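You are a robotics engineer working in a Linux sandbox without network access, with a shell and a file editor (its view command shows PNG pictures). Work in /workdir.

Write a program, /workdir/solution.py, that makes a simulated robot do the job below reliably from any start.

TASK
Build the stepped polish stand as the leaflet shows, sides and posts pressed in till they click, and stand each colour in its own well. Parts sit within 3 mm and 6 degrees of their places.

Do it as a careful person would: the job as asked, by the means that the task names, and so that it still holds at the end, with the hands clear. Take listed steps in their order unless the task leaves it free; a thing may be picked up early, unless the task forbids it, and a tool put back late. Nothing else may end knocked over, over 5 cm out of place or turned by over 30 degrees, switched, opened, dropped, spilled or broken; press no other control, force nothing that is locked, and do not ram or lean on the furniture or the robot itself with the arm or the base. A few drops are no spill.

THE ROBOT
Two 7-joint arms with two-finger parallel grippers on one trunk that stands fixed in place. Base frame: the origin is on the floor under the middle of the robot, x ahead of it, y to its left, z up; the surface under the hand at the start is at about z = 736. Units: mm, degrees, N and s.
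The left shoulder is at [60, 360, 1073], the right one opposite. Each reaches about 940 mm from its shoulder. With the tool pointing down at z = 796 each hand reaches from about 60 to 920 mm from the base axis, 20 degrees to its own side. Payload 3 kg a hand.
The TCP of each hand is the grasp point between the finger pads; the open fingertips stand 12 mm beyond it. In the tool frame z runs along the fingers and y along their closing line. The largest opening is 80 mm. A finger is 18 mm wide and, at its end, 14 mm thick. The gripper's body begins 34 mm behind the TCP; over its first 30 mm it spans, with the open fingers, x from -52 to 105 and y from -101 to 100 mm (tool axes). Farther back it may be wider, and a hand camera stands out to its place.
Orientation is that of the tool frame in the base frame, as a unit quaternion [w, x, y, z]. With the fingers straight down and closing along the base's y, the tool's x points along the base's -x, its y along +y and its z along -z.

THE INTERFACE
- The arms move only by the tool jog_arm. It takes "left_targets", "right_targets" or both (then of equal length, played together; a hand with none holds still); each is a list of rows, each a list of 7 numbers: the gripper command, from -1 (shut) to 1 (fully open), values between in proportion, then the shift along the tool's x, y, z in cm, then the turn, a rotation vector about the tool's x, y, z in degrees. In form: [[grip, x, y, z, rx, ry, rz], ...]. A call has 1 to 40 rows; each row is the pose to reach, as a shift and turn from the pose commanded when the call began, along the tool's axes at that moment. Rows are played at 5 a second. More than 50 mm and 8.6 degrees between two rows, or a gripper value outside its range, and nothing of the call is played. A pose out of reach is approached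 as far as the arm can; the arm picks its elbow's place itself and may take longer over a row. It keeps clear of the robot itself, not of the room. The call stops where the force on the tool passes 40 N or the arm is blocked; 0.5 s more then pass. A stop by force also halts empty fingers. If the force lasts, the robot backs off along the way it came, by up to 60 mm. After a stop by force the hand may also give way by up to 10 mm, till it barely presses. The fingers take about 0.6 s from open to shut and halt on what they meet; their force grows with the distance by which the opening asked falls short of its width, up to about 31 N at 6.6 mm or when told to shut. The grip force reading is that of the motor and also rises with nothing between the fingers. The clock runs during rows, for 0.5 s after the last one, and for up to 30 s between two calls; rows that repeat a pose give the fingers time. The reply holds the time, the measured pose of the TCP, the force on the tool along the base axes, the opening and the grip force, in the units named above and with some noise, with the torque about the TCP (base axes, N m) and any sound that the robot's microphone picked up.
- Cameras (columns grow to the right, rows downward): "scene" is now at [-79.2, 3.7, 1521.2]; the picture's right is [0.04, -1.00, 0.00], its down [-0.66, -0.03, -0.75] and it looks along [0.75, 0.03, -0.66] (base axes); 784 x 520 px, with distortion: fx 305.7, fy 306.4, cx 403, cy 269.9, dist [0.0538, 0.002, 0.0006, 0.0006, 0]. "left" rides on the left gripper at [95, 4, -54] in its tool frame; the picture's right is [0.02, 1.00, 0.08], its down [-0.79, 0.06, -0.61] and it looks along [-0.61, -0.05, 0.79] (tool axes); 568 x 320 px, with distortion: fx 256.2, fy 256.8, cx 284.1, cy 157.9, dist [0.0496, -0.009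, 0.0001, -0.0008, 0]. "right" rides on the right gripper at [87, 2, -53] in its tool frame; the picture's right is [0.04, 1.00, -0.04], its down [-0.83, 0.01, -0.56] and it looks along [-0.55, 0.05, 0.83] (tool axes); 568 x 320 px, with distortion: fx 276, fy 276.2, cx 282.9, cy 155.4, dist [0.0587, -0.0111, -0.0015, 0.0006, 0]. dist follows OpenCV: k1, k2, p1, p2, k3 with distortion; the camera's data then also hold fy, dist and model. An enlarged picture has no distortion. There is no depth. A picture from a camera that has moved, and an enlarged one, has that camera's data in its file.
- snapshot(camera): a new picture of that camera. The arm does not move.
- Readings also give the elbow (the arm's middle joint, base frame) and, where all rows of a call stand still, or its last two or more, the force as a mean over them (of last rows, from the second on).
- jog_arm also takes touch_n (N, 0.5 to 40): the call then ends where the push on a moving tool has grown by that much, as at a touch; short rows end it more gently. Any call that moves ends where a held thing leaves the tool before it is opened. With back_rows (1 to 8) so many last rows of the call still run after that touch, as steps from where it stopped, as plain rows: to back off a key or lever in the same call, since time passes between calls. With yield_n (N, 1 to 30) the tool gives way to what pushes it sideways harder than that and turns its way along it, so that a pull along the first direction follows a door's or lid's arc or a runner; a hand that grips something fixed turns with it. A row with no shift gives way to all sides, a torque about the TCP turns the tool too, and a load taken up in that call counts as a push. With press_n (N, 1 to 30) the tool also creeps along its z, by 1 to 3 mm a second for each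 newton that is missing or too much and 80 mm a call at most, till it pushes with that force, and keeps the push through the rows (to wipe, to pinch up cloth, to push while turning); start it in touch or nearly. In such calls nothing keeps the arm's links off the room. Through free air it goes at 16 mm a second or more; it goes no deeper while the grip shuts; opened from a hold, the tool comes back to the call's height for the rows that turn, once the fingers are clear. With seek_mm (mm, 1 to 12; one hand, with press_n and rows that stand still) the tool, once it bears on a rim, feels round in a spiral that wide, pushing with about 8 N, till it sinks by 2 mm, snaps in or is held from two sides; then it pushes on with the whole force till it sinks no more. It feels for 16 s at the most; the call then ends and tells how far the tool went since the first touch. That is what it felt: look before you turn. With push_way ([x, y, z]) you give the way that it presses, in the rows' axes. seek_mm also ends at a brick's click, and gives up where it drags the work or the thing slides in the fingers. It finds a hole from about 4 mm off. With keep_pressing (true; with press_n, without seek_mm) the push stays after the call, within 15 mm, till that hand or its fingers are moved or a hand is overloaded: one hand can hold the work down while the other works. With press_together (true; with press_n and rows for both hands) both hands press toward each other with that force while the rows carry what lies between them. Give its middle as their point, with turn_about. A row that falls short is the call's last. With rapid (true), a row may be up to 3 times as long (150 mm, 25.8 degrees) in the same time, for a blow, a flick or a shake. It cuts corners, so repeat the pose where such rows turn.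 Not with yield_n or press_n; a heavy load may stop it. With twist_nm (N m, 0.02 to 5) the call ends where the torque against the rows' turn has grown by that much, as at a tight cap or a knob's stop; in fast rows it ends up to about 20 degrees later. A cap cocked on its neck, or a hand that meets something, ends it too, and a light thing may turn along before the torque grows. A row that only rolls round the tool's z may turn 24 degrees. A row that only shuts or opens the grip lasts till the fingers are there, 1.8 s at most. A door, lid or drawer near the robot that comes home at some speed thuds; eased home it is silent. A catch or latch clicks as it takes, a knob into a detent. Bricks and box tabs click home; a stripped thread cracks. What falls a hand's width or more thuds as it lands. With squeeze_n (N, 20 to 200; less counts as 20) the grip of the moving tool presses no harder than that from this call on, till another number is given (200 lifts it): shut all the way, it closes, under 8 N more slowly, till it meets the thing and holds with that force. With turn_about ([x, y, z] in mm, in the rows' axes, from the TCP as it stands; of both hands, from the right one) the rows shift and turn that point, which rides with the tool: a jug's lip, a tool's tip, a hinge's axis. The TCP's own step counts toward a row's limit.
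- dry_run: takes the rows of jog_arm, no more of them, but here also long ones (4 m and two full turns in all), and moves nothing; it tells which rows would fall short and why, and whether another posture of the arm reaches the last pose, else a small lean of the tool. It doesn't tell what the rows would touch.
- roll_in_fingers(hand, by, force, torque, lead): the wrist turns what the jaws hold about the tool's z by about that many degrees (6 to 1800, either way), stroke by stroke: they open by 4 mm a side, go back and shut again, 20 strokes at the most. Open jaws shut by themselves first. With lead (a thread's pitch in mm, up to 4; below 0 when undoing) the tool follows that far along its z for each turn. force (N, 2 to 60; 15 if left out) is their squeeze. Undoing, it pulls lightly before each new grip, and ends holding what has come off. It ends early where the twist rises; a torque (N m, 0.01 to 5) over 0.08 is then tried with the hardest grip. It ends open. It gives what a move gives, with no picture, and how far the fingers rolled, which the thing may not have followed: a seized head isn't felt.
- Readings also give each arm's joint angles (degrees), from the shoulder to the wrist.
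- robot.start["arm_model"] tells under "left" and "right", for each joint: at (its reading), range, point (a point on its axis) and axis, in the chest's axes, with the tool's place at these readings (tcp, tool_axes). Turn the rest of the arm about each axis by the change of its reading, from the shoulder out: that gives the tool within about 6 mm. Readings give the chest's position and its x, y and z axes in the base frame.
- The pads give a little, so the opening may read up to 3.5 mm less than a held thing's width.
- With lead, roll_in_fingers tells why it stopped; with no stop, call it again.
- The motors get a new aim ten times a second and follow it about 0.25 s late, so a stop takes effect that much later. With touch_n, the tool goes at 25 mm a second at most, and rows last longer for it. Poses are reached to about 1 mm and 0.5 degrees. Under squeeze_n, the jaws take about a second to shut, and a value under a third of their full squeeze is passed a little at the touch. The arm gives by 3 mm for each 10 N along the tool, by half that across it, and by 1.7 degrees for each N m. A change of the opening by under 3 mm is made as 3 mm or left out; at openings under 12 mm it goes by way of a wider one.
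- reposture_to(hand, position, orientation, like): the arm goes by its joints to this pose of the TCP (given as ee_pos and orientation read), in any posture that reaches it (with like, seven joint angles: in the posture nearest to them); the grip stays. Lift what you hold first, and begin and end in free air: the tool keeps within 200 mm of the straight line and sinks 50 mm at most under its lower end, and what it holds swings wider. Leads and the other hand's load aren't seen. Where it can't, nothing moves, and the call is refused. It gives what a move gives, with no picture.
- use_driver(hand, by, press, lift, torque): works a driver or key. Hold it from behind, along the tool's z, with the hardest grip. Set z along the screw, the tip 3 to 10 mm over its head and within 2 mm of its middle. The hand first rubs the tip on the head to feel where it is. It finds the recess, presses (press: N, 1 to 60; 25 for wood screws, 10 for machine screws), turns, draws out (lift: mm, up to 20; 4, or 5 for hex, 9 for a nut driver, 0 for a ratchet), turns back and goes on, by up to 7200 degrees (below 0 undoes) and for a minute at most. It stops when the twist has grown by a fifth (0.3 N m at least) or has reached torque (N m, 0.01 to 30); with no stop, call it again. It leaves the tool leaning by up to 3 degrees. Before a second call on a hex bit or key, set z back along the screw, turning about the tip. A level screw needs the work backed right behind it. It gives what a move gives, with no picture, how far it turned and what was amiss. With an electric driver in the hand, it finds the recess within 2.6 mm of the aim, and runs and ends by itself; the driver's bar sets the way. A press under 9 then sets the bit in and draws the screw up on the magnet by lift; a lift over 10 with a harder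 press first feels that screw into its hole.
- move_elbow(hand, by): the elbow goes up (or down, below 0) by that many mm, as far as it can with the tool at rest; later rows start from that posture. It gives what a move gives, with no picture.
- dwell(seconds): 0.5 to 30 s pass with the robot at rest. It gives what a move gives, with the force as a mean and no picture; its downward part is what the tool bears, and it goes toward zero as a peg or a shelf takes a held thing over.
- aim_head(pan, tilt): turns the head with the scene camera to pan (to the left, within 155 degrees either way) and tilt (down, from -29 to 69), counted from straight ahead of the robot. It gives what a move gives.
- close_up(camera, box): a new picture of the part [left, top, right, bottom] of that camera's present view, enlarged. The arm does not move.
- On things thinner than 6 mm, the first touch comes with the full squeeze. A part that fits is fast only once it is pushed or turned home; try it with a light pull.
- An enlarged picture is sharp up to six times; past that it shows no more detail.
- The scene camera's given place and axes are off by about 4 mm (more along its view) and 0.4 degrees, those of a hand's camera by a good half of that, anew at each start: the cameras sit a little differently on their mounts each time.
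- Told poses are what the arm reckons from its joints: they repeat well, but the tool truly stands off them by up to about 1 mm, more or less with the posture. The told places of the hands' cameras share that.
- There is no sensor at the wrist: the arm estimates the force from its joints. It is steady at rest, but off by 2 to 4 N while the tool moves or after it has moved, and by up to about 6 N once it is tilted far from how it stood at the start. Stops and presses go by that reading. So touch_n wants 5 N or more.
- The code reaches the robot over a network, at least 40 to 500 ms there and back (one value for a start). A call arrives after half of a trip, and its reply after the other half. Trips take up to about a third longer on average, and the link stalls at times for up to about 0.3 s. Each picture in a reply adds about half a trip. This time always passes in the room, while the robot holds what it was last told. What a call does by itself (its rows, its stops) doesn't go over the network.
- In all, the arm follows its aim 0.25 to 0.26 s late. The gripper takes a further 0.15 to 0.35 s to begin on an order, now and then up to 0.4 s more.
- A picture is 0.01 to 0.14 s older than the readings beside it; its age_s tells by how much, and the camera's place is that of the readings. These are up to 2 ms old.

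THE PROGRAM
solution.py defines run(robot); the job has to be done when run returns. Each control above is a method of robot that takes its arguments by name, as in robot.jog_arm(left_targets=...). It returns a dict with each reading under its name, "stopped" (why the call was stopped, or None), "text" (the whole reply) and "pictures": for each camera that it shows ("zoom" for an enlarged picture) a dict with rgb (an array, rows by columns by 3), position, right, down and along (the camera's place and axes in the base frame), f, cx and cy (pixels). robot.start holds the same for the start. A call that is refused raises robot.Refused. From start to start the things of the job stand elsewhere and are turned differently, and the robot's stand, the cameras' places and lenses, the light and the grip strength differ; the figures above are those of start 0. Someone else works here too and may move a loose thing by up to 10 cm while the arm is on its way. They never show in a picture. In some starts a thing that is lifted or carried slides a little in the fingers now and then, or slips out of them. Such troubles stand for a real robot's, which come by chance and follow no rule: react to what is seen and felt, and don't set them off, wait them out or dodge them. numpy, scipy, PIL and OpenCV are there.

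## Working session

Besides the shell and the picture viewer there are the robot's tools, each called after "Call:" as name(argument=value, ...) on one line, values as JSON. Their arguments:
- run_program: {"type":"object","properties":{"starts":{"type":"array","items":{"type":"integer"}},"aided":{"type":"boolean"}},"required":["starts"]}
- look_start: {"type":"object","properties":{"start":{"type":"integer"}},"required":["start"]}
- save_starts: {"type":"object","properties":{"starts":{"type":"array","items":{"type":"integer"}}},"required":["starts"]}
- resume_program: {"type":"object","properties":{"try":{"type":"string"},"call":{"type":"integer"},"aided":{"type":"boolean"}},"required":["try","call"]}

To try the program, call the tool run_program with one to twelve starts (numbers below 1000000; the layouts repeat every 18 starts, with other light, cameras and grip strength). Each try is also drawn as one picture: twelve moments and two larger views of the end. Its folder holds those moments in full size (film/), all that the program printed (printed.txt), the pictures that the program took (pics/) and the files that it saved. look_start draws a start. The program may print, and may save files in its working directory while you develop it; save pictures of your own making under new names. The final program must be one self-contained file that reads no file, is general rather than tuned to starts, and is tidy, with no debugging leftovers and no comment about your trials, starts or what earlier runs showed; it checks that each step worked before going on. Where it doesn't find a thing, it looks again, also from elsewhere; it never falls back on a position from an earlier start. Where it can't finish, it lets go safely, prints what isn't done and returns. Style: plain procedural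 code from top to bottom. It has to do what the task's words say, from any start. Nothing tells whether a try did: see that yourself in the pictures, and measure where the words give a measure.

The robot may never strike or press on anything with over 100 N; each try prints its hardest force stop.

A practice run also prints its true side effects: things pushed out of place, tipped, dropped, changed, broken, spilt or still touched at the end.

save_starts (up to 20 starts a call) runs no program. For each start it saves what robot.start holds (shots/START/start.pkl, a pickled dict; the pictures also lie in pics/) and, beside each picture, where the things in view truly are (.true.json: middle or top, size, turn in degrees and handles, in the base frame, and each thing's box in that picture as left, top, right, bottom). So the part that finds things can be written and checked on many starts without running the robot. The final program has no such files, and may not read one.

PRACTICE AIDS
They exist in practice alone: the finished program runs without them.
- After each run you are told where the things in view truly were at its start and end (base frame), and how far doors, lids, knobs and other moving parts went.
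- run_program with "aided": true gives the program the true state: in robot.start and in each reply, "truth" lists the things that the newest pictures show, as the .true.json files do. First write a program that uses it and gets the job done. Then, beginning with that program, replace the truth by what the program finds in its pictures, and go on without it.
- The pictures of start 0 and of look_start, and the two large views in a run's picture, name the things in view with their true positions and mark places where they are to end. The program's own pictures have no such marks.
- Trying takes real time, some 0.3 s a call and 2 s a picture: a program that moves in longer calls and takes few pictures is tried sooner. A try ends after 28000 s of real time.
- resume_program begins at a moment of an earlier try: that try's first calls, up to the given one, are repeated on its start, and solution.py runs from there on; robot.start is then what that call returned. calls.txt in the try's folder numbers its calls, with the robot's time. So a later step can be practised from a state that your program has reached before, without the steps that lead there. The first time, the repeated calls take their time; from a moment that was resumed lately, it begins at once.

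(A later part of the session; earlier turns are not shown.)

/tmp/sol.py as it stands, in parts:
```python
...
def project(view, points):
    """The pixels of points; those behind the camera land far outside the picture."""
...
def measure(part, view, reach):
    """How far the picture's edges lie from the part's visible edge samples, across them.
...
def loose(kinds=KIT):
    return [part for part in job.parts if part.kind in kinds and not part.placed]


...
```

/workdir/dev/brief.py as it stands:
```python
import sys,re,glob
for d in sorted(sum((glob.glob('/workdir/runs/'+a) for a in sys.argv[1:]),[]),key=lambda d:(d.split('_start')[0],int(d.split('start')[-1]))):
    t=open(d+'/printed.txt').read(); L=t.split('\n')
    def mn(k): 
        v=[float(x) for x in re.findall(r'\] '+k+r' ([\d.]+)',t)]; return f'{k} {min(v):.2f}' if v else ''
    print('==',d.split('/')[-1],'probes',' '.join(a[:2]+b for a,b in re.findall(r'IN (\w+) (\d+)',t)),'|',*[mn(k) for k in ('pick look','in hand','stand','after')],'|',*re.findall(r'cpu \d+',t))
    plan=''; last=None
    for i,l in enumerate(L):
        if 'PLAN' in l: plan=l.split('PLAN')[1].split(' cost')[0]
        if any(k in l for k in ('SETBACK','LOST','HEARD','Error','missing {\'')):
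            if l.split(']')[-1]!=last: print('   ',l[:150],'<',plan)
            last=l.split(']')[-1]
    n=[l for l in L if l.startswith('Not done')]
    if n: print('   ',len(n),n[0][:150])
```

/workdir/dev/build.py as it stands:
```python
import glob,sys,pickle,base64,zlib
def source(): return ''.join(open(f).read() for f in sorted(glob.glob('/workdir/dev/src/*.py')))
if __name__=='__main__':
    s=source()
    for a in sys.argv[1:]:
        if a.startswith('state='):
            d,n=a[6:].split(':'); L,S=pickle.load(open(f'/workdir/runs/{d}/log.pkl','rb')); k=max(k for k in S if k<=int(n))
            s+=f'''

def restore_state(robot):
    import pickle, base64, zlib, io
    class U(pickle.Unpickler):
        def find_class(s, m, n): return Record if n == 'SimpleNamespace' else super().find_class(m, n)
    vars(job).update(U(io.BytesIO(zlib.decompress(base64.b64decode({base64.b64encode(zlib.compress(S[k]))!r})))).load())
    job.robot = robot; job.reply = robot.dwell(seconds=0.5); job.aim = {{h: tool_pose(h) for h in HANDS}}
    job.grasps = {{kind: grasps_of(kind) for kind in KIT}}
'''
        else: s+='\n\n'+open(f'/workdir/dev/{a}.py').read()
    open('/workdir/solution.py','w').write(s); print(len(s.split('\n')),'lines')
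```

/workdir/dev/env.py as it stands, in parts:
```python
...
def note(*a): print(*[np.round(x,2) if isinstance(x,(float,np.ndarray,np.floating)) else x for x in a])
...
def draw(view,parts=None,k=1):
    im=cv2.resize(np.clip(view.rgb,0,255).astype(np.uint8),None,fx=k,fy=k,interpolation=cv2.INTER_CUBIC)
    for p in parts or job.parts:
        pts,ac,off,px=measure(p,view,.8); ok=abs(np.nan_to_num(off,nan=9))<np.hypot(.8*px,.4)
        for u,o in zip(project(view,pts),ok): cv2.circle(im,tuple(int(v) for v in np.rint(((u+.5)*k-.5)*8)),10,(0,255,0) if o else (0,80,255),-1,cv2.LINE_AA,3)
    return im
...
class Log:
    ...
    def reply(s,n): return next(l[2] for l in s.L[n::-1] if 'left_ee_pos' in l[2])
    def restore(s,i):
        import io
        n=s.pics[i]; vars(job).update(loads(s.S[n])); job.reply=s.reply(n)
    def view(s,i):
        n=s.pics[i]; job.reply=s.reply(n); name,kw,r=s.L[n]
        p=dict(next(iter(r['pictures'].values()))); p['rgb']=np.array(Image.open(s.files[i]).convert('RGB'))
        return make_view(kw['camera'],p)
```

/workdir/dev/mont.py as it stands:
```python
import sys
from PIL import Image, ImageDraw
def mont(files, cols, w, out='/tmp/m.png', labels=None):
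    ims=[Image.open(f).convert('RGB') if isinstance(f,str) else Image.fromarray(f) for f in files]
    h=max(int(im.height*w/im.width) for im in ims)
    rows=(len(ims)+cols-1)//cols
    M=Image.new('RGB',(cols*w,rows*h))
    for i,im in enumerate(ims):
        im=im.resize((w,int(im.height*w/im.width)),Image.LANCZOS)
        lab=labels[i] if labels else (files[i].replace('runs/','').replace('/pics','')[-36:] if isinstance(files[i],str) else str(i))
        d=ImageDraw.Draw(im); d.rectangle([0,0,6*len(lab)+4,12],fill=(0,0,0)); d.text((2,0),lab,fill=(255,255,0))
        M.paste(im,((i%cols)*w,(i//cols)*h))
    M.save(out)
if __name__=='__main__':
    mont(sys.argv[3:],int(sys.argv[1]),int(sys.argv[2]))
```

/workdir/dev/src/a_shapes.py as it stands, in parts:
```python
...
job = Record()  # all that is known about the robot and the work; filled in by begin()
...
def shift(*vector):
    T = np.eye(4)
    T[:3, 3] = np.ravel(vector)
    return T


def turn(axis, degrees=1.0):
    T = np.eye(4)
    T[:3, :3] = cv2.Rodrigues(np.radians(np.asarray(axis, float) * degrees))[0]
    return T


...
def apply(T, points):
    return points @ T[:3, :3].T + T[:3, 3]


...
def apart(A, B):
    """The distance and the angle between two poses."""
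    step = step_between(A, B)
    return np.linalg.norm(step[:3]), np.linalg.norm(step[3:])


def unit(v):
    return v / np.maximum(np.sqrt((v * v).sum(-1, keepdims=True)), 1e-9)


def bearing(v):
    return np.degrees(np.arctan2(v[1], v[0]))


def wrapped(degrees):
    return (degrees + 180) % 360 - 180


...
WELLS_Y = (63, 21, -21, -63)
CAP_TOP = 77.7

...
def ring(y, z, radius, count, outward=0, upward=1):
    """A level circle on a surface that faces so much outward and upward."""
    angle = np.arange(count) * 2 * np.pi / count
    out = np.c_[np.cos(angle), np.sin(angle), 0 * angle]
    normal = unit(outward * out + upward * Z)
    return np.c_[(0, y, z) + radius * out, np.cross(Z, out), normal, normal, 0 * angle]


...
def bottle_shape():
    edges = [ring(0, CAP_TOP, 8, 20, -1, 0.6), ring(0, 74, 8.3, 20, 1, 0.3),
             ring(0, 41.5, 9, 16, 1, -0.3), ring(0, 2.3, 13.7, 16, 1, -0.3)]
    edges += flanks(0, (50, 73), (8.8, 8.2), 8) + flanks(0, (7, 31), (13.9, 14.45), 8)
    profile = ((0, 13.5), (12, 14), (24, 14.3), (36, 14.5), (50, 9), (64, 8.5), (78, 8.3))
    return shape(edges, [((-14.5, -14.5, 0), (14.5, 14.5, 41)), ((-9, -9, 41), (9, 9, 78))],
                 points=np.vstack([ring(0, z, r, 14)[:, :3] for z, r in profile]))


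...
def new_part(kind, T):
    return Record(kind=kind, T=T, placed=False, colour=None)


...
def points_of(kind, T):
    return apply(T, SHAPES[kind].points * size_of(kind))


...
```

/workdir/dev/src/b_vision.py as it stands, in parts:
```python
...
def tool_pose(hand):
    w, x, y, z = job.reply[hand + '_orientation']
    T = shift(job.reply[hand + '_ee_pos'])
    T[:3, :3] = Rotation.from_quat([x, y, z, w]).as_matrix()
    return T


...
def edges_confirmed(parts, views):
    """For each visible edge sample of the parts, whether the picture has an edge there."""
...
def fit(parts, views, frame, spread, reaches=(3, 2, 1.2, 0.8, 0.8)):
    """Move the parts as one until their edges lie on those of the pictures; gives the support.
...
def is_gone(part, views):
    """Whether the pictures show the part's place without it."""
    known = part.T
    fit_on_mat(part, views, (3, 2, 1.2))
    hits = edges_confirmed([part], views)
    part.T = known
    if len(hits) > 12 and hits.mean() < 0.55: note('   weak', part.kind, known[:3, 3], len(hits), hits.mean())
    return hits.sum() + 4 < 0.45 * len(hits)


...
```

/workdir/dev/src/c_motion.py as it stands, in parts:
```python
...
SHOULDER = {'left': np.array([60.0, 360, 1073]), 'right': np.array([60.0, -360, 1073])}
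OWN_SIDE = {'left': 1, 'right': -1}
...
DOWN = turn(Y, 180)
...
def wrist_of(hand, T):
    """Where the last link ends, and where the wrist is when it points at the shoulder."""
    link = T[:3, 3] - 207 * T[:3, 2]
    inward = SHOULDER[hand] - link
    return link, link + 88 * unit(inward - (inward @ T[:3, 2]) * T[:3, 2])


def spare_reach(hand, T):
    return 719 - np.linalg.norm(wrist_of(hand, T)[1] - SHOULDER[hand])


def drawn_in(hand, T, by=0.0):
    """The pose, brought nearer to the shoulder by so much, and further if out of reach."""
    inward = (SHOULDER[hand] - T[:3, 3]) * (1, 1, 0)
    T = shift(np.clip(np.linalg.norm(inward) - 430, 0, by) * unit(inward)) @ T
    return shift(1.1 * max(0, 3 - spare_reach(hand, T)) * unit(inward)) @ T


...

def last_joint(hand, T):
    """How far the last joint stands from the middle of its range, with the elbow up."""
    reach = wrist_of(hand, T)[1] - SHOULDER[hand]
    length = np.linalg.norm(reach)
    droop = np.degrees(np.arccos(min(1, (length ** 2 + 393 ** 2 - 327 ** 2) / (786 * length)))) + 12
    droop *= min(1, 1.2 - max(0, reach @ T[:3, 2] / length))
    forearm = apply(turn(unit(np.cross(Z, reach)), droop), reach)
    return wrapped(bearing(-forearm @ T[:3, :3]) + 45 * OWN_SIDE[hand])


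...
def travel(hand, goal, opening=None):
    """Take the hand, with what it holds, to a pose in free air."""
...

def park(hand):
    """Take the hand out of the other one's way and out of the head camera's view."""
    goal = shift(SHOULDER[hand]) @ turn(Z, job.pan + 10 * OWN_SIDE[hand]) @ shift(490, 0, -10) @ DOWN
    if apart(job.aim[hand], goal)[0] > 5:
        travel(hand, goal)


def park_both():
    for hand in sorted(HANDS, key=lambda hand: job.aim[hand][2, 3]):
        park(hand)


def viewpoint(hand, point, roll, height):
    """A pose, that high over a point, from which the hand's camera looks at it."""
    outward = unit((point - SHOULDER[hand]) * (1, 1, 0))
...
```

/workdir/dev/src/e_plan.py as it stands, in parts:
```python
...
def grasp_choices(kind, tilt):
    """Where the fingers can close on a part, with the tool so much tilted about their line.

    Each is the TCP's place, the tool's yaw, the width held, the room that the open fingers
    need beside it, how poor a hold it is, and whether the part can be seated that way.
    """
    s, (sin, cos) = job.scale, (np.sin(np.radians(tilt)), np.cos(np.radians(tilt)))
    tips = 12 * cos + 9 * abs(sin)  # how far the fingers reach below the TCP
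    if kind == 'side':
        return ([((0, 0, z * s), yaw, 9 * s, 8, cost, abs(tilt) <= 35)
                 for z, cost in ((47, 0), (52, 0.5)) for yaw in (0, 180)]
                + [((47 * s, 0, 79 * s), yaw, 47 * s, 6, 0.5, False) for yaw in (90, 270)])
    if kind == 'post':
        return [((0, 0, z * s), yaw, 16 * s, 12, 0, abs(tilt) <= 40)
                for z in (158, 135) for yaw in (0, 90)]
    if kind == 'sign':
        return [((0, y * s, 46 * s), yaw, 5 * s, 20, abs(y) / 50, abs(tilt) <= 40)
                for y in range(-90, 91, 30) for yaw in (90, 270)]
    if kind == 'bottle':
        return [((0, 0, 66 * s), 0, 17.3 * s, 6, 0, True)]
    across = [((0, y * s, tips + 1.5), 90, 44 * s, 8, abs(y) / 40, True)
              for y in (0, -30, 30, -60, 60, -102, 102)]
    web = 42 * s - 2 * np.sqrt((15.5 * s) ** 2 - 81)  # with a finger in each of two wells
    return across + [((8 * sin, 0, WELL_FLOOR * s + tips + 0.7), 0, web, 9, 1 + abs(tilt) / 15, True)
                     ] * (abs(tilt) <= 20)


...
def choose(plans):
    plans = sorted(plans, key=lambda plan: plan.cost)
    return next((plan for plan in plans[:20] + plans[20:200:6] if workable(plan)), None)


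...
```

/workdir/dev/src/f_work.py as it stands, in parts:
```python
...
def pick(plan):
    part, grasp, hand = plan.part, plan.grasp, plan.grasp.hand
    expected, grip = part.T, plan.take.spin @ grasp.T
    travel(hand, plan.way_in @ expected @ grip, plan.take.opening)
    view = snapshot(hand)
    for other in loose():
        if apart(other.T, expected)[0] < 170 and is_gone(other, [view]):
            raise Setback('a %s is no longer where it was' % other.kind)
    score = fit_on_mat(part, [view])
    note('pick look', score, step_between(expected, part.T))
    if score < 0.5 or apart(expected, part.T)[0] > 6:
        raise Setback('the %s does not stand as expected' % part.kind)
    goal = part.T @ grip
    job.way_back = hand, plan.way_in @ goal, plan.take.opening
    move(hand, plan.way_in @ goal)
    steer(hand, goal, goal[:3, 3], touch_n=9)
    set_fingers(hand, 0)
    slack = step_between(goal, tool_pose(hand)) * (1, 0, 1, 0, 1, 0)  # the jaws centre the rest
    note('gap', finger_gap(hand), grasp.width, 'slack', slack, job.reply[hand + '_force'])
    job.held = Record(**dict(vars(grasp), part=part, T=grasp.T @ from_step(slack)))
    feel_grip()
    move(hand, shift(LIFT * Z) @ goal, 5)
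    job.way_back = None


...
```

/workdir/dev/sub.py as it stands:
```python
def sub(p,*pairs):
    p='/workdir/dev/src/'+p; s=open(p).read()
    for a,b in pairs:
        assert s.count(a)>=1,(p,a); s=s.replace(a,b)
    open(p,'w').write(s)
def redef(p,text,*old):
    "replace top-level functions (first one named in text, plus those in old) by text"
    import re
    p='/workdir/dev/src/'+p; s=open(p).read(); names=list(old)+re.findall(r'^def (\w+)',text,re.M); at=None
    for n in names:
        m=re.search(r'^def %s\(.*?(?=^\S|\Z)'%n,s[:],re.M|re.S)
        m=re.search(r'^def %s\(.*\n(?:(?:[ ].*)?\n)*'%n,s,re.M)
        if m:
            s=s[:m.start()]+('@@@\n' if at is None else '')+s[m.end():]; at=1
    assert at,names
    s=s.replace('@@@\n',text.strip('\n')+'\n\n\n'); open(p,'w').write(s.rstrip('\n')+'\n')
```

View /tmp/m.png

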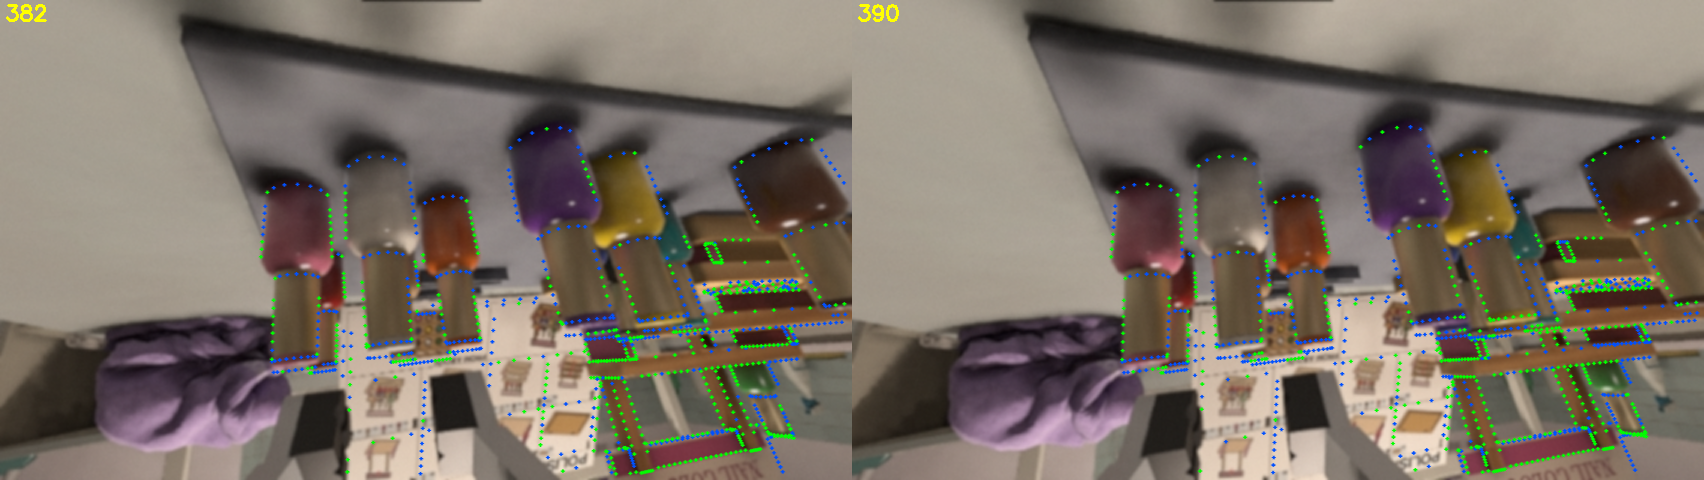

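```bash
cd /workdir/dev && python3 - <<'EOF'
from sub import *
redef('b_vision.py','''
def fit_on_mat(part, views, reaches=(3, 2, 1.2, 0.8, 0.8), rise=0.0):
    middle = points_of(part.kind, part.T).mean(0)
    return fit([part], views, shift(middle), (3, 3, rise, 0, 0, 5), reaches)
''')
sub('b_vision.py',("    fit_on_mat(part, views, (3, 2, 1.2))\n    hits","    fit_on_mat(part, views, rise=0.7)\n    hits"),("hits.sum() + 4 < 0.45 * len(hits)","hits.sum() + 5 < 0.42 * len(hits)"))
redef('c_motion.py','''
def wrist_joints(hand, T):
    """The wrist's downward bend, and the last joint's turn from its middle, with the elbow up."""
    reach = wrist_of(hand, T)[1] - SHOULDER[hand]
    length, level = np.linalg.norm(reach), unit(np.cross(Z, reach))
    droop = np.degrees(np.arccos(min(1, (length ** 2 + 393 ** 2 - 327 ** 2) / (786 * length)))) + 12
    bend = np.degrees(np.arcsin(apply(turn(level, droop + 90), reach) @ T[:3, 2] / length))
    forearm = apply(turn(level, droop * min(1, 1.2 - max(0, reach @ T[:3, 2] / length))), reach)
    return bend, wrapped(bearing(-forearm @ T[:3, :3]) + 45 * OWN_SIDE[hand])


def strain(hand, T):
    """How near the arm is to the ends of its range at that pose; inf if beyond them."""
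    spare = spare_reach(hand, T)
    if spare < 3:
        return np.inf
    bend, roll = wrist_joints(hand, T)
    if bend < -8 or abs(roll) > 158:
        return np.inf
    return 3 * np.exp(-spare / 20) + (max(0, abs(roll) - 110) / 30) ** 2 + (max(0, 22 - bend) / 14) ** 2
''','last_joint')
redef('c_motion.py','''
def park(hand):
    """Take the hand out of the other one's way and out of the head camera's view."""
    goal = shift(SHOULDER[hand]) @ turn(Z, job.pan + 10 * OWN_SIDE[hand]) @ shift(490, 0, -10) @ DOWN
    if abs(job.reply[hand + '_joint angles'][4]) > 100:  # the wrist has turned over
        travel(hand, drawn_in(hand, shift((goal - job.aim[hand])[2, 3] * Z) @ job.aim[hand], 100))
        x, y, z, w = Rotation.from_matrix(goal[:3, :3]).as_quat().tolist()
        job.reply = job.robot.reposture_to(hand=hand, position=goal[:3, 3].tolist(),
                                           orientation=[w, x, y, z], like=[0, 0, 0, 130, 0, 55, 0])
        note('REPOSTURE', job.reply[hand + '_joint angles'])
        job.aim[hand] = tool_pose(hand)
    if apart(job.aim[hand], goal)[0] > 5:
        travel(hand, goal)
''')
sub('e_plan.py',("[((0, 0, 66 * s), 0, 17.3 * s, 6, 0, True)]","[((0, 0, CAP_TOP * s - 6), 0, 16.6 * s, 6, 0, True)]"),
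("    plans = sorted(plans, key=lambda plan: plan.cost)\n","    plans = sorted(plans, key=lambda plan: plan.cost + 2 * plan.part.tried.count(plan.grasp))\n"))
sub('a_shapes.py',("placed=False, colour=None)","placed=False, colour=None, tried=[])"))
sub('f_work.py',("    expected, grip = part.T, plan.take.spin @ grasp.T\n","    expected, grip = part.T, plan.take.spin @ grasp.T\n    part.tried.append(grasp)\n"),
("score = fit_on_mat(part, [view])","score = fit_on_mat(part, [view], rise=0.5)"),("if score < 0.5 or apart(expected","if score < 0.42 or apart(expected"))
EOF
cat > t15.py <<'EOF'
from env import *
# pick looks: support of all near loose parts, and of decoys
for d in sys.argv[1:]:
    G=Log(d); import re
    for n in map(int,re.findall(r'\[(\d+) \d+s\] pick look',open(G.d+'/printed.txt').read())):
        i=G.pics.index(n); G.restore(i); v=G.view(i); tool=tool_pose(v.camera); out=[]
        P=sorted(loose(),key=lambda p:np.linalg.norm(points_of(p.kind,p.T)-apply(tool,40*Z),axis=1).min())
        for p in P[:1]:
            T=p.T
            for rise in (0,.5,1):
                s=fit_on_mat(p,[v],rise=rise); out.append(f'{s:.2f} {(p.T-T)[:3,3]}'); p.T=T
            dec=[]
            for a in range(0,360,60):
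                p.T=shift(apply(turn(Z,a),22*X))@T; dec.append(fit_on_mat(p,[v],rise=.5)); p.T=T
        print(n,p.kind,*out,'decoy',np.round(max(dec),2))
EOF
python3 t15.py 019_start2 016_start0; sed -i 's/^    vars(job).update(load(f.jobs.job{st}.pkl.));/    vars(job).update(load(f"jobs\/job{st}.pkl")); [setattr(p,"tried",[]) for p in job.parts];/' t11.py;  (python3 t11.py 20 1 7 0 & python3 t11.py 20 2 3 9; wait)
```

```text
53 side 0.87 [-0.25  0.27  0.  ] 0.87 [ 0.09  0.2  -0.37] 0.87 [ 0.19  0.18 -0.48] decoy 0.27
98 side 0.81 [-0.4  -0.39  0.  ] 0.80 [-0.37 -0.25 -0.43] 0.79 [-0.36 -0.16 -0.57] decoy 0.2
125 side 0.80 [ 0.85 -0.18  0.  ] 0.80 [ 0.72 -0.2  -0.39] 0.81 [ 0.62 -0.21 -0.69] decoy 0.3
171 side 0.95 [ 0.12 -0.95  0.  ] 0.95 [ 0.14 -1.15 -0.43] 0.95 [ 0.16 -1.28 -0.73] decoy 0.33
190 side 0.93 [ 0.62 -0.02  0.  ] 0.94 [ 0.64 -0.15 -0.53] 0.94 [ 0.65 -0.25 -0.85] decoy 0.26
218 post 0.92 [0.72 0.37 0.  ] 0.92 [ 0.78  0.37 -0.03] 0.92 [ 0.82  0.38 -0.06] decoy 0.42
243 post 0.66 [-0.31  0.92  0.  ] 0.66 [-0.31  0.92  0.01] 0.62 [-0.31  0.92  0.01] decoy 0.38
268 sign 0.89 [-0.09  1.86  0.  ] 0.89 [-0.09  1.86 -0.01] 0.89 [-0.09  1.86 -0.02] decoy 0.41
287 ledge 0.96 [0.07 0.4  0.  ] 0.97 [ 0.01 -0.1  -0.68] 0.97 [-0.01 -0.19 -0.81] decoy 0.23
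309 ledge 0.95 [-0.06 -0.32  0.  ] 0.95 [ 0.49 -0.36 -0.54] 0.95 [ 0.53 -0.37 -0.59] decoy 0.35
331 ledge 0.96 [0.16 0.89 0.  ] 0.96 [ 0.16  0.77 -0.62] 0.96 [ 0.15  0.7  -0.96] decoy 0.23
356 bottle 0.53 [ 0.3 -1.7  0. ] 0.53 [ 0.29 -1.63  0.35] 0.51 [ 0.74 -2.02  0.96] decoy 0.3
390 bottle 0.43 [0.29 0.63 0.  ] 0.52 [-0.83  0.43  0.59] 0.54 [-0.89  0.43  0.83] decoy 0.4
63 side 0.93 [ 1.31 -0.76  0.  ] 0.95 [ 1.03 -0.67  0.35] 0.95 [ 0.97 -0.66  0.41] decoy 0.27
107 side 0.93 [-0.9  -0.54  0.  ] 0.93 [-0.89 -1.03  0.49] 0.94 [-0.89 -1.48  0.81] decoy 0.48
153 side 0.88 [ 1.5  -0.35  0.  ] 0.88 [ 1.3  -0.33  0.19] 0.88 [ 1.28 -0.32  0.21] decoy 0.31
171 side 0.93 [-0.87  0.4   0.  ] 0.94 [-0.86  0.25  0.31] 0.94 [-0.86  0.19  0.41] decoy 0.44
193 post 0.88 [-0.11  0.58  0.  ] 0.88 [-0.11  0.58  0.02] 0.88 [-0.11  0.59  0.07] decoy 0.52
218 post 0.90 [-0.97 -0.24  0.  ] 0.90 [-0.95 -0.26  0.07] 0.92 [-0.92 -0.27  0.26] decoy 0.37
279 sign 0.85 [ 1.22 -1.53  0.  ] 0.85 [ 1.23 -1.38  0.13] 0.85 [ 1.25 -1.32  0.17] decoy 0.36
298 ledge 0.96 [ 0.44 -0.26  0.  ] 0.96 [ 0.42 -0.34 -0.11] 0.96 [ 0.42 -0.35 -0.12] decoy 0.26
334 ledge 0.94 [0.68 0.6  0.  ] 0.94 [ 0.76  0.6  -0.09] 0.94 [ 0.77  0.6  -0.1 ] decoy 0.33
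353 ledge 0.96 [0.21 1.11 0.  ] 0.96 [ 0.23  1.03 -0.43] 0.96 [ 0.24  1.   -0.62] decoy 0.29
373 bottle 0.78 [ 1.21 -1.99  0.  ] 0.87 [ 0.66 -0.84 -0.54] 0.90 [ 0.55 -0.54 -0.69] decoy 0.39
415 bottle 0.87 [ 0.18 -0.07  0.  ] 0.87 [ 0.05 -0.11  0.06] 0.87 [ 0.16 -0.08 -0.01] decoy 0.47
488 bottle 0.84 [ 0.59 -0.64  0.  ] 0.84 [ 0.59 -0.64  0.  ] 0.84 [ 0.58 -0.68  0.11] decoy 0.41
508 bottle 0.80 [0.25 0.42 0.  ] 0.77 [0.27 0.41 0.03] 0.77 [0.24 0.43 0.14] decoy 0.18
530 bottle 0.75 [0.78 0.66 0.  ] 0.73 [0.78 0.65 0.02] 0.75 [0.77 0.64 0.07] decoy 0.45
550 bottle 0.87 [ 1.33 -1.07  0.  ] 0.87 [ 1.17 -0.53 -0.23] 0.87 [ 1.14 -0.43 -0.26] decoy 0.33
567 bottle 0.78 [-0.85 -0.09  0.  ] 0.84 [ 0.39  0.11 -0.59] 0.87 [ 0.82  0.15 -0.75] decoy 0.41
== 2 3 side:r3.8/t15/w9/y0/r69,19 side:r4.6/t5/w9/y0/r8,89 post:r5.4/t30/w15/y0/r170,7 post:r2.0/t25/w15/y0/r19,61 sign:l1.3/t25/w5/y0/r59,39 ledg:l1.5/t0/w42/y0/r194,119 ledg:l2.0/t0/w17/y0/r128,83 ledg:l5.6/t40/w42/y97/r199,111 bott:l0.8/t10 bott:l1.7/t30 bott:r1.7/t20 bott:r1.8/t20 bott:r0.9/t20 bott:r1.8/t30 bott:r1.7/t10 bott:r1.1/t20 bott:r0.7/t20 bott:r1.7/t20 bott:r1.5/t20 bott:r1.2/t10  21s
== 1 -12 sign>:r12.3/t35/w5/y-87/r5,96 side:r1.9/t10/w9/y0/r117,87 side:r3.1/t5/w9/y0/r174,178 post:r0.7/t15/w15/y0/r219,53 post:r0.5/t5/w15/y0/r126,91 sign:r2.2/t10/w5/y-29/r122,68 ledg:l1.9/t10/w43/y0/r182,45 ledg:l3.5/t15/w17/y0/r80,39 ledg:r7.2/t20/w17/y0/r23,138 bott:r0.9/t20 bott:r2.1/t30 bott:r1.5/t20 bott:r1.6/t20 bott:r0.7/t10 bott:r1.8/t20 bott:r1.5/t10 bott:r1.1/t10 bott:r0.7/t10 bott:r2.0/t0 bott:r1.5/t10 bott:r1.1/t10  22s
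== 3 3 side:r5.8/t5/w9/y0/r8,87 side:r6.8/t10/w9/y0/r66,4 post:r5.3/t35/w16/y0/r168,10 post:r1.1/t20/w16/y0/r72,41 sign:l2.0/t20/w5/y0/r52,20 ledg:l1.4/t0/w44/y0/r209,113 ledg:l2.0/t0/w17/y0/r112,75 ledg:l5.1/t20/w17/y0/r205,94 bott:l1.5/t20 bott:r1.7/t30 bott:r1.8/t30 bott:r1.7/t20 bott:l0.7/t20 bott:r1.7/t30 bott:r1.4/t20 bott:r1.0/t10 bott:r0.7/t20 bott:r1.8/t20 bott:r1.3/t20 bott:r1.0/t10  19s
== 7 12 side:r7.8/t25/w9/y0/r25,83 side>:l3.6/t30/w45/y0/r18,182 side:l0.5/t5/w9/y0/r127,194 post:r4.5/t30/w15/y0/r135,15 post>:r1.5/t30/w15/y0/r50,157 post:l0.4/t0/w15/y0/r220,92 sign:l0.5/t5/w5/y0/r115,68 ledg:l1.4/t0/w42/y0/r176,176 ledg:l1.9/t0/w17/y0/r254,140 ledg:l5.7/t40/w42/y98/r311,170 bott:l0.8/t10 bott:l2.2/t0 bott:l2.0/t30 bott:l1.7/t20 bott:l1.7/t20 bott:r1.7/t30 bott:l1.5/t10 bott:l1.2/t10 bott:r1.1/t20 bott:r1.9/t30 bott:r1.4/t20 bott:l1.1/t20  24s
== 9 -7 sign>:l4.8/t10/w5/y0/r7,163 side:r2.3/t15/w9/y0/r126,76 side:r2.6/t10/w9/y0/r92,163 post:r1.0/t20/w15/y0/r202,42 post:r0.6/t10/w15/y0/r106,78 sign:r1.0/t15/w5/y0/r196,36 ledg:l1.6/t5/w42/y0/r218,61 ledg:l2.9/t5/w17/y0/r163,31 ledg:l6.4/t40/w42/y98/r42,43 bott:r0.8/t20 bott:r2.1/t30 bott:r1.5/t20 bott:r1.7/t20 bott:r0.8/t10 bott:r1.8/t20 bott:r1.6/t10 bott:r1.2/t10 bott:r0.7/t10 bott:r1.9/t20 bott:r1.5/t10 bott:r1.1/t10  20s
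== 0 2 side:r2.5/t25/w8/y0/r76,32 side>:r2.5/t25/w44/y0/r52,68 side:r1.0/t5/w8/y0/r115,73 post:r2.8/t40/w15/y0/r83,17 post:r1.1/t25/w15/y0/r99,49 sign:l2.7/t30/w5/y0/r34,19 ledg:l1.5/t0/w41/y0/r238,89 ledg:l2.1/t0/w17/y0/r161,54 ledg:l5.7/t40/w41/y95/r92,84 bott:l1.2/t20 bott:l2.5/t30 bott:r2.1/t20 bott:r1.9/t20 bott:r1.1/t20 bott:r1.8/t20 bott:r1.5/t20 bott:r1.2/t20 bott:r0.9/t10 bott:r1.7/t20 bott:r1.5/t20 bott:r1.2/t20  19s
```

```bash
cd /workdir/dev && python3 - <<'EOF'
from sub import *
sub('c_motion.py',("bend < -8","bend < -14"),("(max(0, 22 - bend) / 14) ** 2","(max(0, 18 - bend) / 18) ** 2"))
from env import *
G=Log('019_start2'); ims=[]
for n in (356,390):
    i=G.pics.index(n); G.restore(i); v=G.view(i); tool=tool_pose(v.camera)
    p=min(loose(),key=lambda p:np.linalg.norm(points_of(p.kind,p.T)-apply(tool,40*Z),axis=1).min())
    fit_on_mat(p,[v],rise=.7); k=5; im=draw(v,[p],k); u=project(v,points_of(p.kind,p.T)).mean(0)*k
    pts,ac,off,px=measure(p,v,2); print(np.round(off,1),px.mean())
    ims.append(cv2.getRectSubPix(im,(500,850),tuple(u)))
Image.fromarray(np.hstack(ims)).save('/tmp/m.png')
EOF
```

```text
[ 0.6 -0.1  1.9  1.9 -1.  -1.  -0.6 -0.3 -0.1  0.2 -0.6  1.2  1.3 -0.9 -1.3  0.9  1.2  1.2  0.8  0.8  0.9 -1.2 -0.2  0.3 -1.2 -1.3 -0.4 -0.9 -0.3  1.4 -0.6 -0.4 -0.6 -0.2 -0.   0.  -0.  -0.   0.1
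  0.1 -0.4  0.2 -0.2 -0.3 -0.1 -0.1  0.1 -0.  -1.2  0.4  0.7 -1.1 -0.8 -0.6 -0.4 -0.6  0.5  0.2  1.   0.9  0.7  0.7  0.7  0.7  0.6  0.3] 0.5598138244057587
[ nan -0.4 -0.8  0.4  0.3  0.2  nan  nan  nan  nan -0.1 -0.   0.1  0.2  0.2  0.3  0.4  0.4  0.6  nan  nan  nan  nan  nan  nan  nan -0.3  0.9  1.1  0.8  1.5  nan  0.3  0.2  0.9 -0.  -0.1 -0.5  1.1
  0.   0.1  0.1 -0.   0.   0.   0.1 -0.  -0.4  1.1  1.   0.9  nan  nan  nan  1.6  0.3 -0.4 -0.4 -0.4 -0.4 -0.2 -0.1 -0.2] 0.5505898064342312
```

View /tmp/m.png

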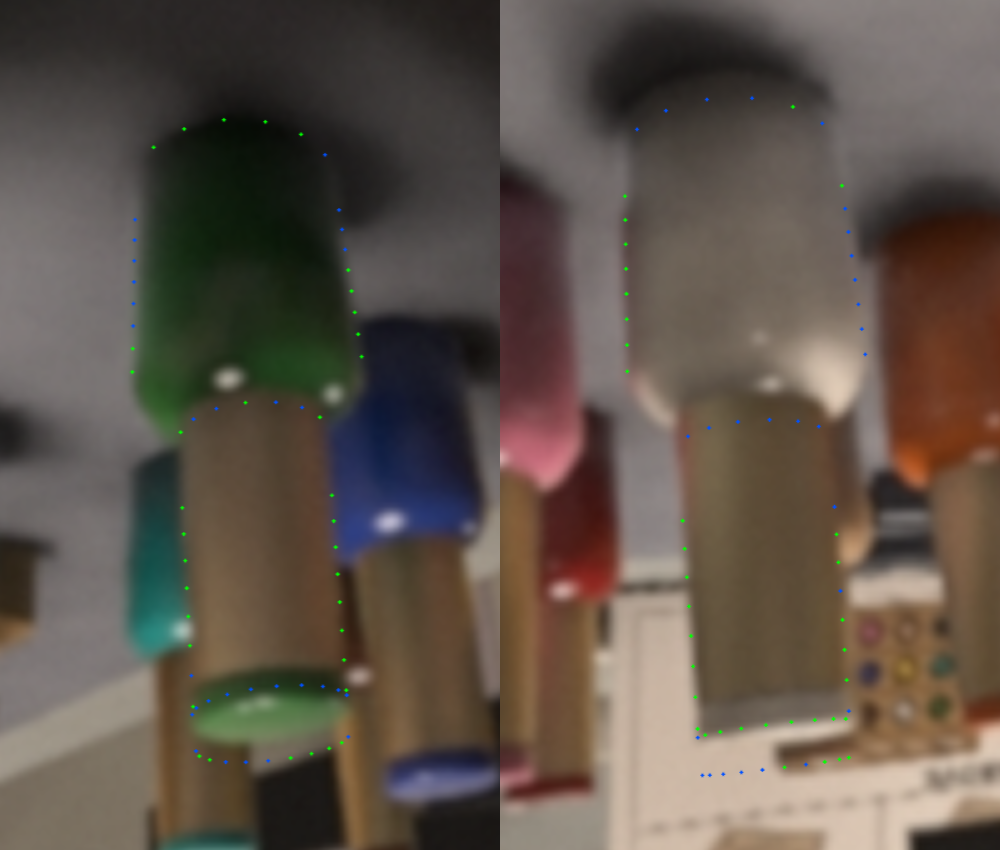

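```bash
cd /workdir/dev && python3 - <<'EOF'
from sub import *
sub('a_shapes.py',("CAP_TOP = 77.7","CAP_TOP = 76"),("ring(0, 74, 8.3","ring(0, 72.5, 8.3"),("ring(0, 41.5, 9,","ring(0, 40, 9,"),("ring(0, 2.3, 13.7","ring(0, 1, 13.7"),
("(50, 73), (8.8","(49, 71), (8.8"),("(7, 31), (13.9","(6, 30), (13.9"),("(36, 14.5), (50, 9), (64, 8.5), (78, 8.3)","(35, 14.5), (48, 9), (62, 8.5), (76, 8.3)"),
("(14.5, 14.5, 41)), ((-9, -9, 41), (9, 9, 78))","(14.5, 14.5, 39)), ((-9, -9, 39), (9, 9, 76))"))
redef('b_vision.py','''
def refit(part, views):
    """Fit a known part anew; its height, as these cameras see it, may be a little off."""
    known, results = part.T, []
    for rise in (0, -1.3, 1.3):
        part.T = shift(rise * Z) @ known
        results.append((fit_on_mat(part, views, rise=0.5) - 0.05 * abs(rise), part.T))
    score, part.T = max(results, key=lambda result: result[0])
    return score


def is_gone(part, views):
    """Whether the pictures show the part's place without it."""
    known = part.T
    refit(part, views)
    hits = edges_confirmed([part], views)
    part.T = known
    if len(hits) > 20 and hits.mean() < 0.5: note('   weak', part.kind, known[:3, 3], len(hits), hits.mean())
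    return hits.sum() + 5 < 0.45 * len(hits)
''')
sub('f_work.py',("fit_on_mat(part, [view], rise=0.5)","refit(part, [view])"),("if score < 0.42 or apart(expected","if score < 0.48 or apart(expected"))
EOF
sed -i 's/for rise in (0,.5,1):/for rise in (0,):/; s/s=fit_on_mat(p,\[v\],rise=rise)/s=refit(p,[v])/; s/dec.append(fit_on_mat(p,\[v\],rise=.5))/dec.append(refit(p,[v]))/' t15.py; python3 t15.py 019_start2 016_start0 | grep bottle; python3 build.py debug
```

```text
356 bottle 0.83 [-0.53 -0.93 -0.07] decoy 0.31
390 bottle 0.66 [-2.25  0.18 -0.14] decoy 0.34
373 bottle 0.88 [ 0.49 -0.34  0.58] decoy 0.4
415 bottle 0.88 [1.44 0.19 0.61] decoy 0.46
488 bottle 0.82 [ 0.64 -0.67  0.05] decoy 0.38
508 bottle 0.75 [0.23 0.41 0.1 ] decoy 0.16
530 bottle 0.72 [ 0.77  1.44 -1.17] decoy 0.57
550 bottle 0.79 [ 1.2  -0.63  1.18] decoy 0.4
567 bottle 0.90 [1.07 0.21 0.53] decoy 0.48
1581 lines
```

Call:
run_program(starts=[2,1,7])

```text
start 2: the program ran to its end; ended at 1334 s after 860 calls; force stops 0; side effects: none; picture: runs/020_start2/film.png
truly, at the start (base frame, mm): header sign middle [805.0, 313.0, 777.0], turned 93.0 degrees; bottle ledge middle [580.0, 303.0, 758.0], turned 79.0 degrees; black tester bottle middle [695.0, -92.0, 787.0], turned 92.0 degrees; beige tester bottle middle [712.0, -249.0, 787.0], turned 110.0 degrees; pink tester bottle middle [649.0, -308.0, 787.0], turned -92.0 degrees; red tester bottle middle [734.0, -294.0, 787.0], turned 67.0 degrees; bottle ledge middle [658.0, 283.0, 758.0], turned 86.0 degrees; teal tester bottle middle [643.0, -105.0, 787.0], turned 132.0 degrees; yellow tester bottle middle [607.0, -174.0, 787.0], turned 174.0 degrees; blue tester bottle middle [648.0, -160.0, 787.0], turned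 -126.0 degrees; purple tester bottle middle [596.0, -218.0, 787.0], turned -74.0 degrees; bottle ledge middle [731.0, 331.0, 758.0], turned 94.0 degrees; green tester bottle middle [699.0, -177.0, 787.0], turned 107.0 degrees; white tester bottle middle [624.0, -278.0, 787.0], turned -61.0 degrees; brown tester bottle middle [587.0, -99.0, 787.0], turned 157.0 degrees; orange tester bottle middle [650.0, -238.0, 787.0], turned 14.0 degrees
truly, at the end (base frame, mm): header sign middle [798.0, 55.0, 943.0], turned 93.0 degrees; bottle ledge middle [671.0, 50.0, 790.0], turned 93.0 degrees; black tester bottle middle [668.0, 109.0, 824.0], turned 22.0 degrees; beige tester bottle middle [670.0, 70.0, 824.0], turned 29.0 degrees; pink tester bottle middle [672.0, 30.0, 824.0], turned -143.0 degrees; red tester bottle middle [674.0, -9.0, 824.0], turned 56.0 degrees; bottle ledge middle [715.0, 52.0, 819.0], turned 93.0 degrees; teal tester bottle middle [712.0, 111.0, 852.0], turned 168.0 degrees; yellow tester bottle middle [714.0, 72.0, 852.0], turned 101.0 degrees; blue tester bottle middle [716.0, 32.0, 852.0], turned -122.0 degrees; purple tester bottle middle [718.0, -7.0, 852.0], turned -100.0 degrees; bottle ledge middle [759.0, 54.0, 847.0], turned 93.0 degrees; green tester bottle middle [757.0, 114.0, 881.0], turned -23.0 degrees; white tester bottle middle [759.0, 73.0, 881.0], turned -143.0 degrees; brown tester bottle middle [760.0, 34.0, 881.0], turned 160.0 degrees; orange tester bottle middle [763.0, -6.0, 881.0], turned -86.0 degrees

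start 1: the program ran to its end; ended at 1624 s after 935 calls; force stops 0; side effects: none; picture: runs/020_start1/film.png
truly, at the start (base frame, mm): header sign middle [869.0, 101.0, 779.0], turned 78.0 degrees; bottle ledge middle [652.0, 158.0, 760.0], turned 88.0 degrees; green tester bottle middle [625.0, -265.0, 790.0], turned -153.0 degrees; beige tester bottle middle [625.0, -418.0, 790.0], turned 72.0 degrees; pink tester bottle middle [643.0, -311.0, 790.0], turned -8.0 degrees; red tester bottle middle [614.0, -488.0, 790.0], turned 142.0 degrees; bottle ledge middle [722.0, 119.0, 760.0], turned 77.0 degrees; blue tester bottle middle [593.0, -387.0, 790.0], turned 17.0 degrees; teal tester bottle middle [537.0, -387.0, 790.0], turned -123.0 degrees; black tester bottle middle [550.0, -482.0, 790.0], turned -150.0 degrees; orange tester bottle middle [537.0, -347.0, 790.0], turned -27.0 degrees; bottle ledge middle [791.0, 123.0, 760.0], turned 73.0 degrees; purple tester bottle middle [633.0, -360.0, 790.0], turned 11.0 degrees; white tester bottle middle [596.0, -319.0, 790.0], turned -103.0 degrees; brown tester bottle middle [563.0, -257.0, 790.0], turned 176.0 degrees; yellow tester bottle middle [528.0, -443.0, 790.0], turned 26.0 degrees
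truly, at the end (base frame, mm): header sign middle [789.0, -148.0, 949.0], turned 78.0 degrees; bottle ledge middle [660.0, -121.0, 793.0], turned 78.0 degrees; green tester bottle middle [673.0, -60.0, 827.0], turned 120.0 degrees; beige tester bottle middle [623.0, -418.0, 790.0], turned 72.0 degrees; pink tester bottle middle [656.0, -140.0, 827.0], turned -47.0 degrees; red tester bottle middle [664.0, -100.0, 827.0], turned 87.0 degrees; bottle ledge middle [704.0, -130.0, 822.0], turned 78.0 degrees; blue tester bottle middle [701.0, -150.0, 856.0], turned -115.0 degrees; teal tester bottle middle [709.0, -110.0, 856.0], turned 158.0 degrees; black tester bottle middle [717.0, -70.0, 856.0], turned 140.0 degrees; orange tester bottle middle [692.0, -190.0, 856.0], turned -95.0 degrees; bottle ledge middle [749.0, -140.0, 851.0], turned 78.0 degrees; purple tester bottle middle [761.0, -81.0, 885.0], turned 119.0 degrees; white tester bottle middle [752.0, -120.0, 885.0], turned 64.0 degrees; brown tester bottle middle [744.0, -159.0, 885.0], turned -119.0 degrees; yellow tester bottle middle [736.0, -199.0, 885.0], turned 77.0 degrees

start 7: the program ran to its end; ended at 689 s after 761 calls; force stops 0; side effects: none; picture: runs/020_start7/film.png
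truly, at the start (base frame, mm): header sign middle [745.0, 444.0, 775.0], turned 102.0 degrees; bottle ledge middle [534.0, 386.0, 756.0], turned 107.0 degrees; purple tester bottle middle [678.0, 16.0, 786.0], turned -62.0 degrees; beige tester bottle middle [760.0, -124.0, 786.0], turned 55.0 degrees; pink tester bottle middle [763.0, -188.0, 786.0], turned -13.0 degrees; red tester bottle middle [620.0, -122.0, 786.0], turned -148.0 degrees; bottle ledge middle [600.0, 425.0, 756.0], turned -75.0 degrees; black tester bottle middle [724.0, 4.0, 786.0], turned 105.0 degrees; orange tester bottle middle [673.0, -72.0, 786.0], turned -101.0 degrees; blue tester bottle middle [702.0, -113.0, 786.0], turned 172.0 degrees; green tester bottle middle [628.0, -57.0, 786.0], turned 178.0 degrees; bottle ledge middle [681.0, 404.0, 756.0], turned 107.0 degrees; white tester bottle middle [603.0, -14.0, 786.0], turned -102.0 degrees; yellow tester bottle middle [685.0, -181.0, 786.0], turned -2.0 degrees; brown tester bottle middle [650.0, -221.0, 786.0], turned 12.0 degrees; teal tester bottle middle [716.0, -40.0, 786.0], turned 163.0 degrees
truly, at the end (base frame, mm): header sign middle [745.0, 444.0, 775.0], turned 102.0 degrees; bottle ledge middle [534.0, 386.0, 756.0], turned 107.0 degrees; purple tester bottle middle [678.0, 16.0, 786.0], turned -62.0 degrees; beige tester bottle middle [760.0, -124.0, 786.0], turned 55.0 degrees; pink tester bottle middle [763.0, -188.0, 786.0], turned -13.0 degrees; red tester bottle middle [620.0, -122.0, 786.0], turned -148.0 degrees; bottle ledge middle [600.0, 426.0, 756.0], turned -75.0 degrees; black tester bottle middle [724.0, 4.0, 786.0], turned 105.0 degrees; orange tester bottle middle [673.0, -72.0, 786.0], turned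 -101.0 degrees; blue tester bottle middle [702.0, -113.0, 786.0], turned 172.0 degrees; green tester bottle middle [628.0, -57.0, 786.0], turned 178.0 degrees; bottle ledge middle [681.0, 405.0, 756.0], turned 107.0 degrees; white tester bottle middle [604.0, -14.0, 786.0], turned -102.0 degrees; yellow tester bottle middle [685.0, -181.0, 786.0], turned -2.0 degrees; brown tester bottle middle [650.0, -221.0, 786.0], turned 12.0 degrees; teal tester bottle middle [717.0, -39.0, 786.0], turned 163.0 degrees
```

```bash
cd /workdir/dev; python3 brief.py '020*'
```

```text
== 020_start1 probes si0 si0 po0 po0 si0 le0 le0 le0 bo0 bo0 bo8 bo0 bo0 bo0 bo0 bo0 bo0 bo0 bo0 bo0 | pick look 0.65 in hand 0.00 stand 0.65 after 0.00 | cpu 187
    [249 428s] SETBACK the side does not go in <  left side right
    [512 898s] SETBACK the bottle has slipped in the fingers <  bottle 2 of the top ledge right
    [682 1199s] SETBACK the bottle 4 of the top ledge is not seated <  bottle 4 of the top ledge right
    [692 1224s] missing {'bottle': 3} <  bottle 4 of the top ledge right
    [768 1337s] SETBACK a bottle is no longer where it was <  bottle 2 of the middle ledge left
    [921 1607s] SETBACK no way was found to fetch the bottle 4 of the bottom ledge <  bottle 3 of the bottom ledge right
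    1 Not done: the bottle 4 of the bottom ledge
== 020_start2 probes si0 si0 po0 po0 si0 le0 le0 le0 bo0 bo0 bo0 bo0 bo0 bo0 bo0 bo0 bo0 bo0 bo0 bo2 | pick look 0.47 in hand 0.33 stand 0.73 after 0.68 | cpu 148
    [339 548s] SETBACK the right arm fell short <  bottle 1 of the top ledge right
    [592 949s] SETBACK the bottle has slipped in the fingers <  bottle 4 of the bottom ledge right
    [755 1161s] SETBACK the bottle does not go in <  bottle 4 of the bottom ledge right
    [773 1200s] SETBACK a bottle is no longer where it was <  bottle 4 of the bottom ledge left
    [803 1250s] SETBACK the bottle does not stand as expected <  bottle 4 of the bottom ledge left
    [813 1267s] SETBACK a bottle is no longer where it was <  bottle 4 of the bottom ledge left
== 020_start7 probes si1 | pick look 0.91 in hand 0.92 stand 0.96 after 0.93 | cpu 230
    [175 230s] SETBACK no way was found to fetch the left side <  right side right
    19 Not done: the left side
```

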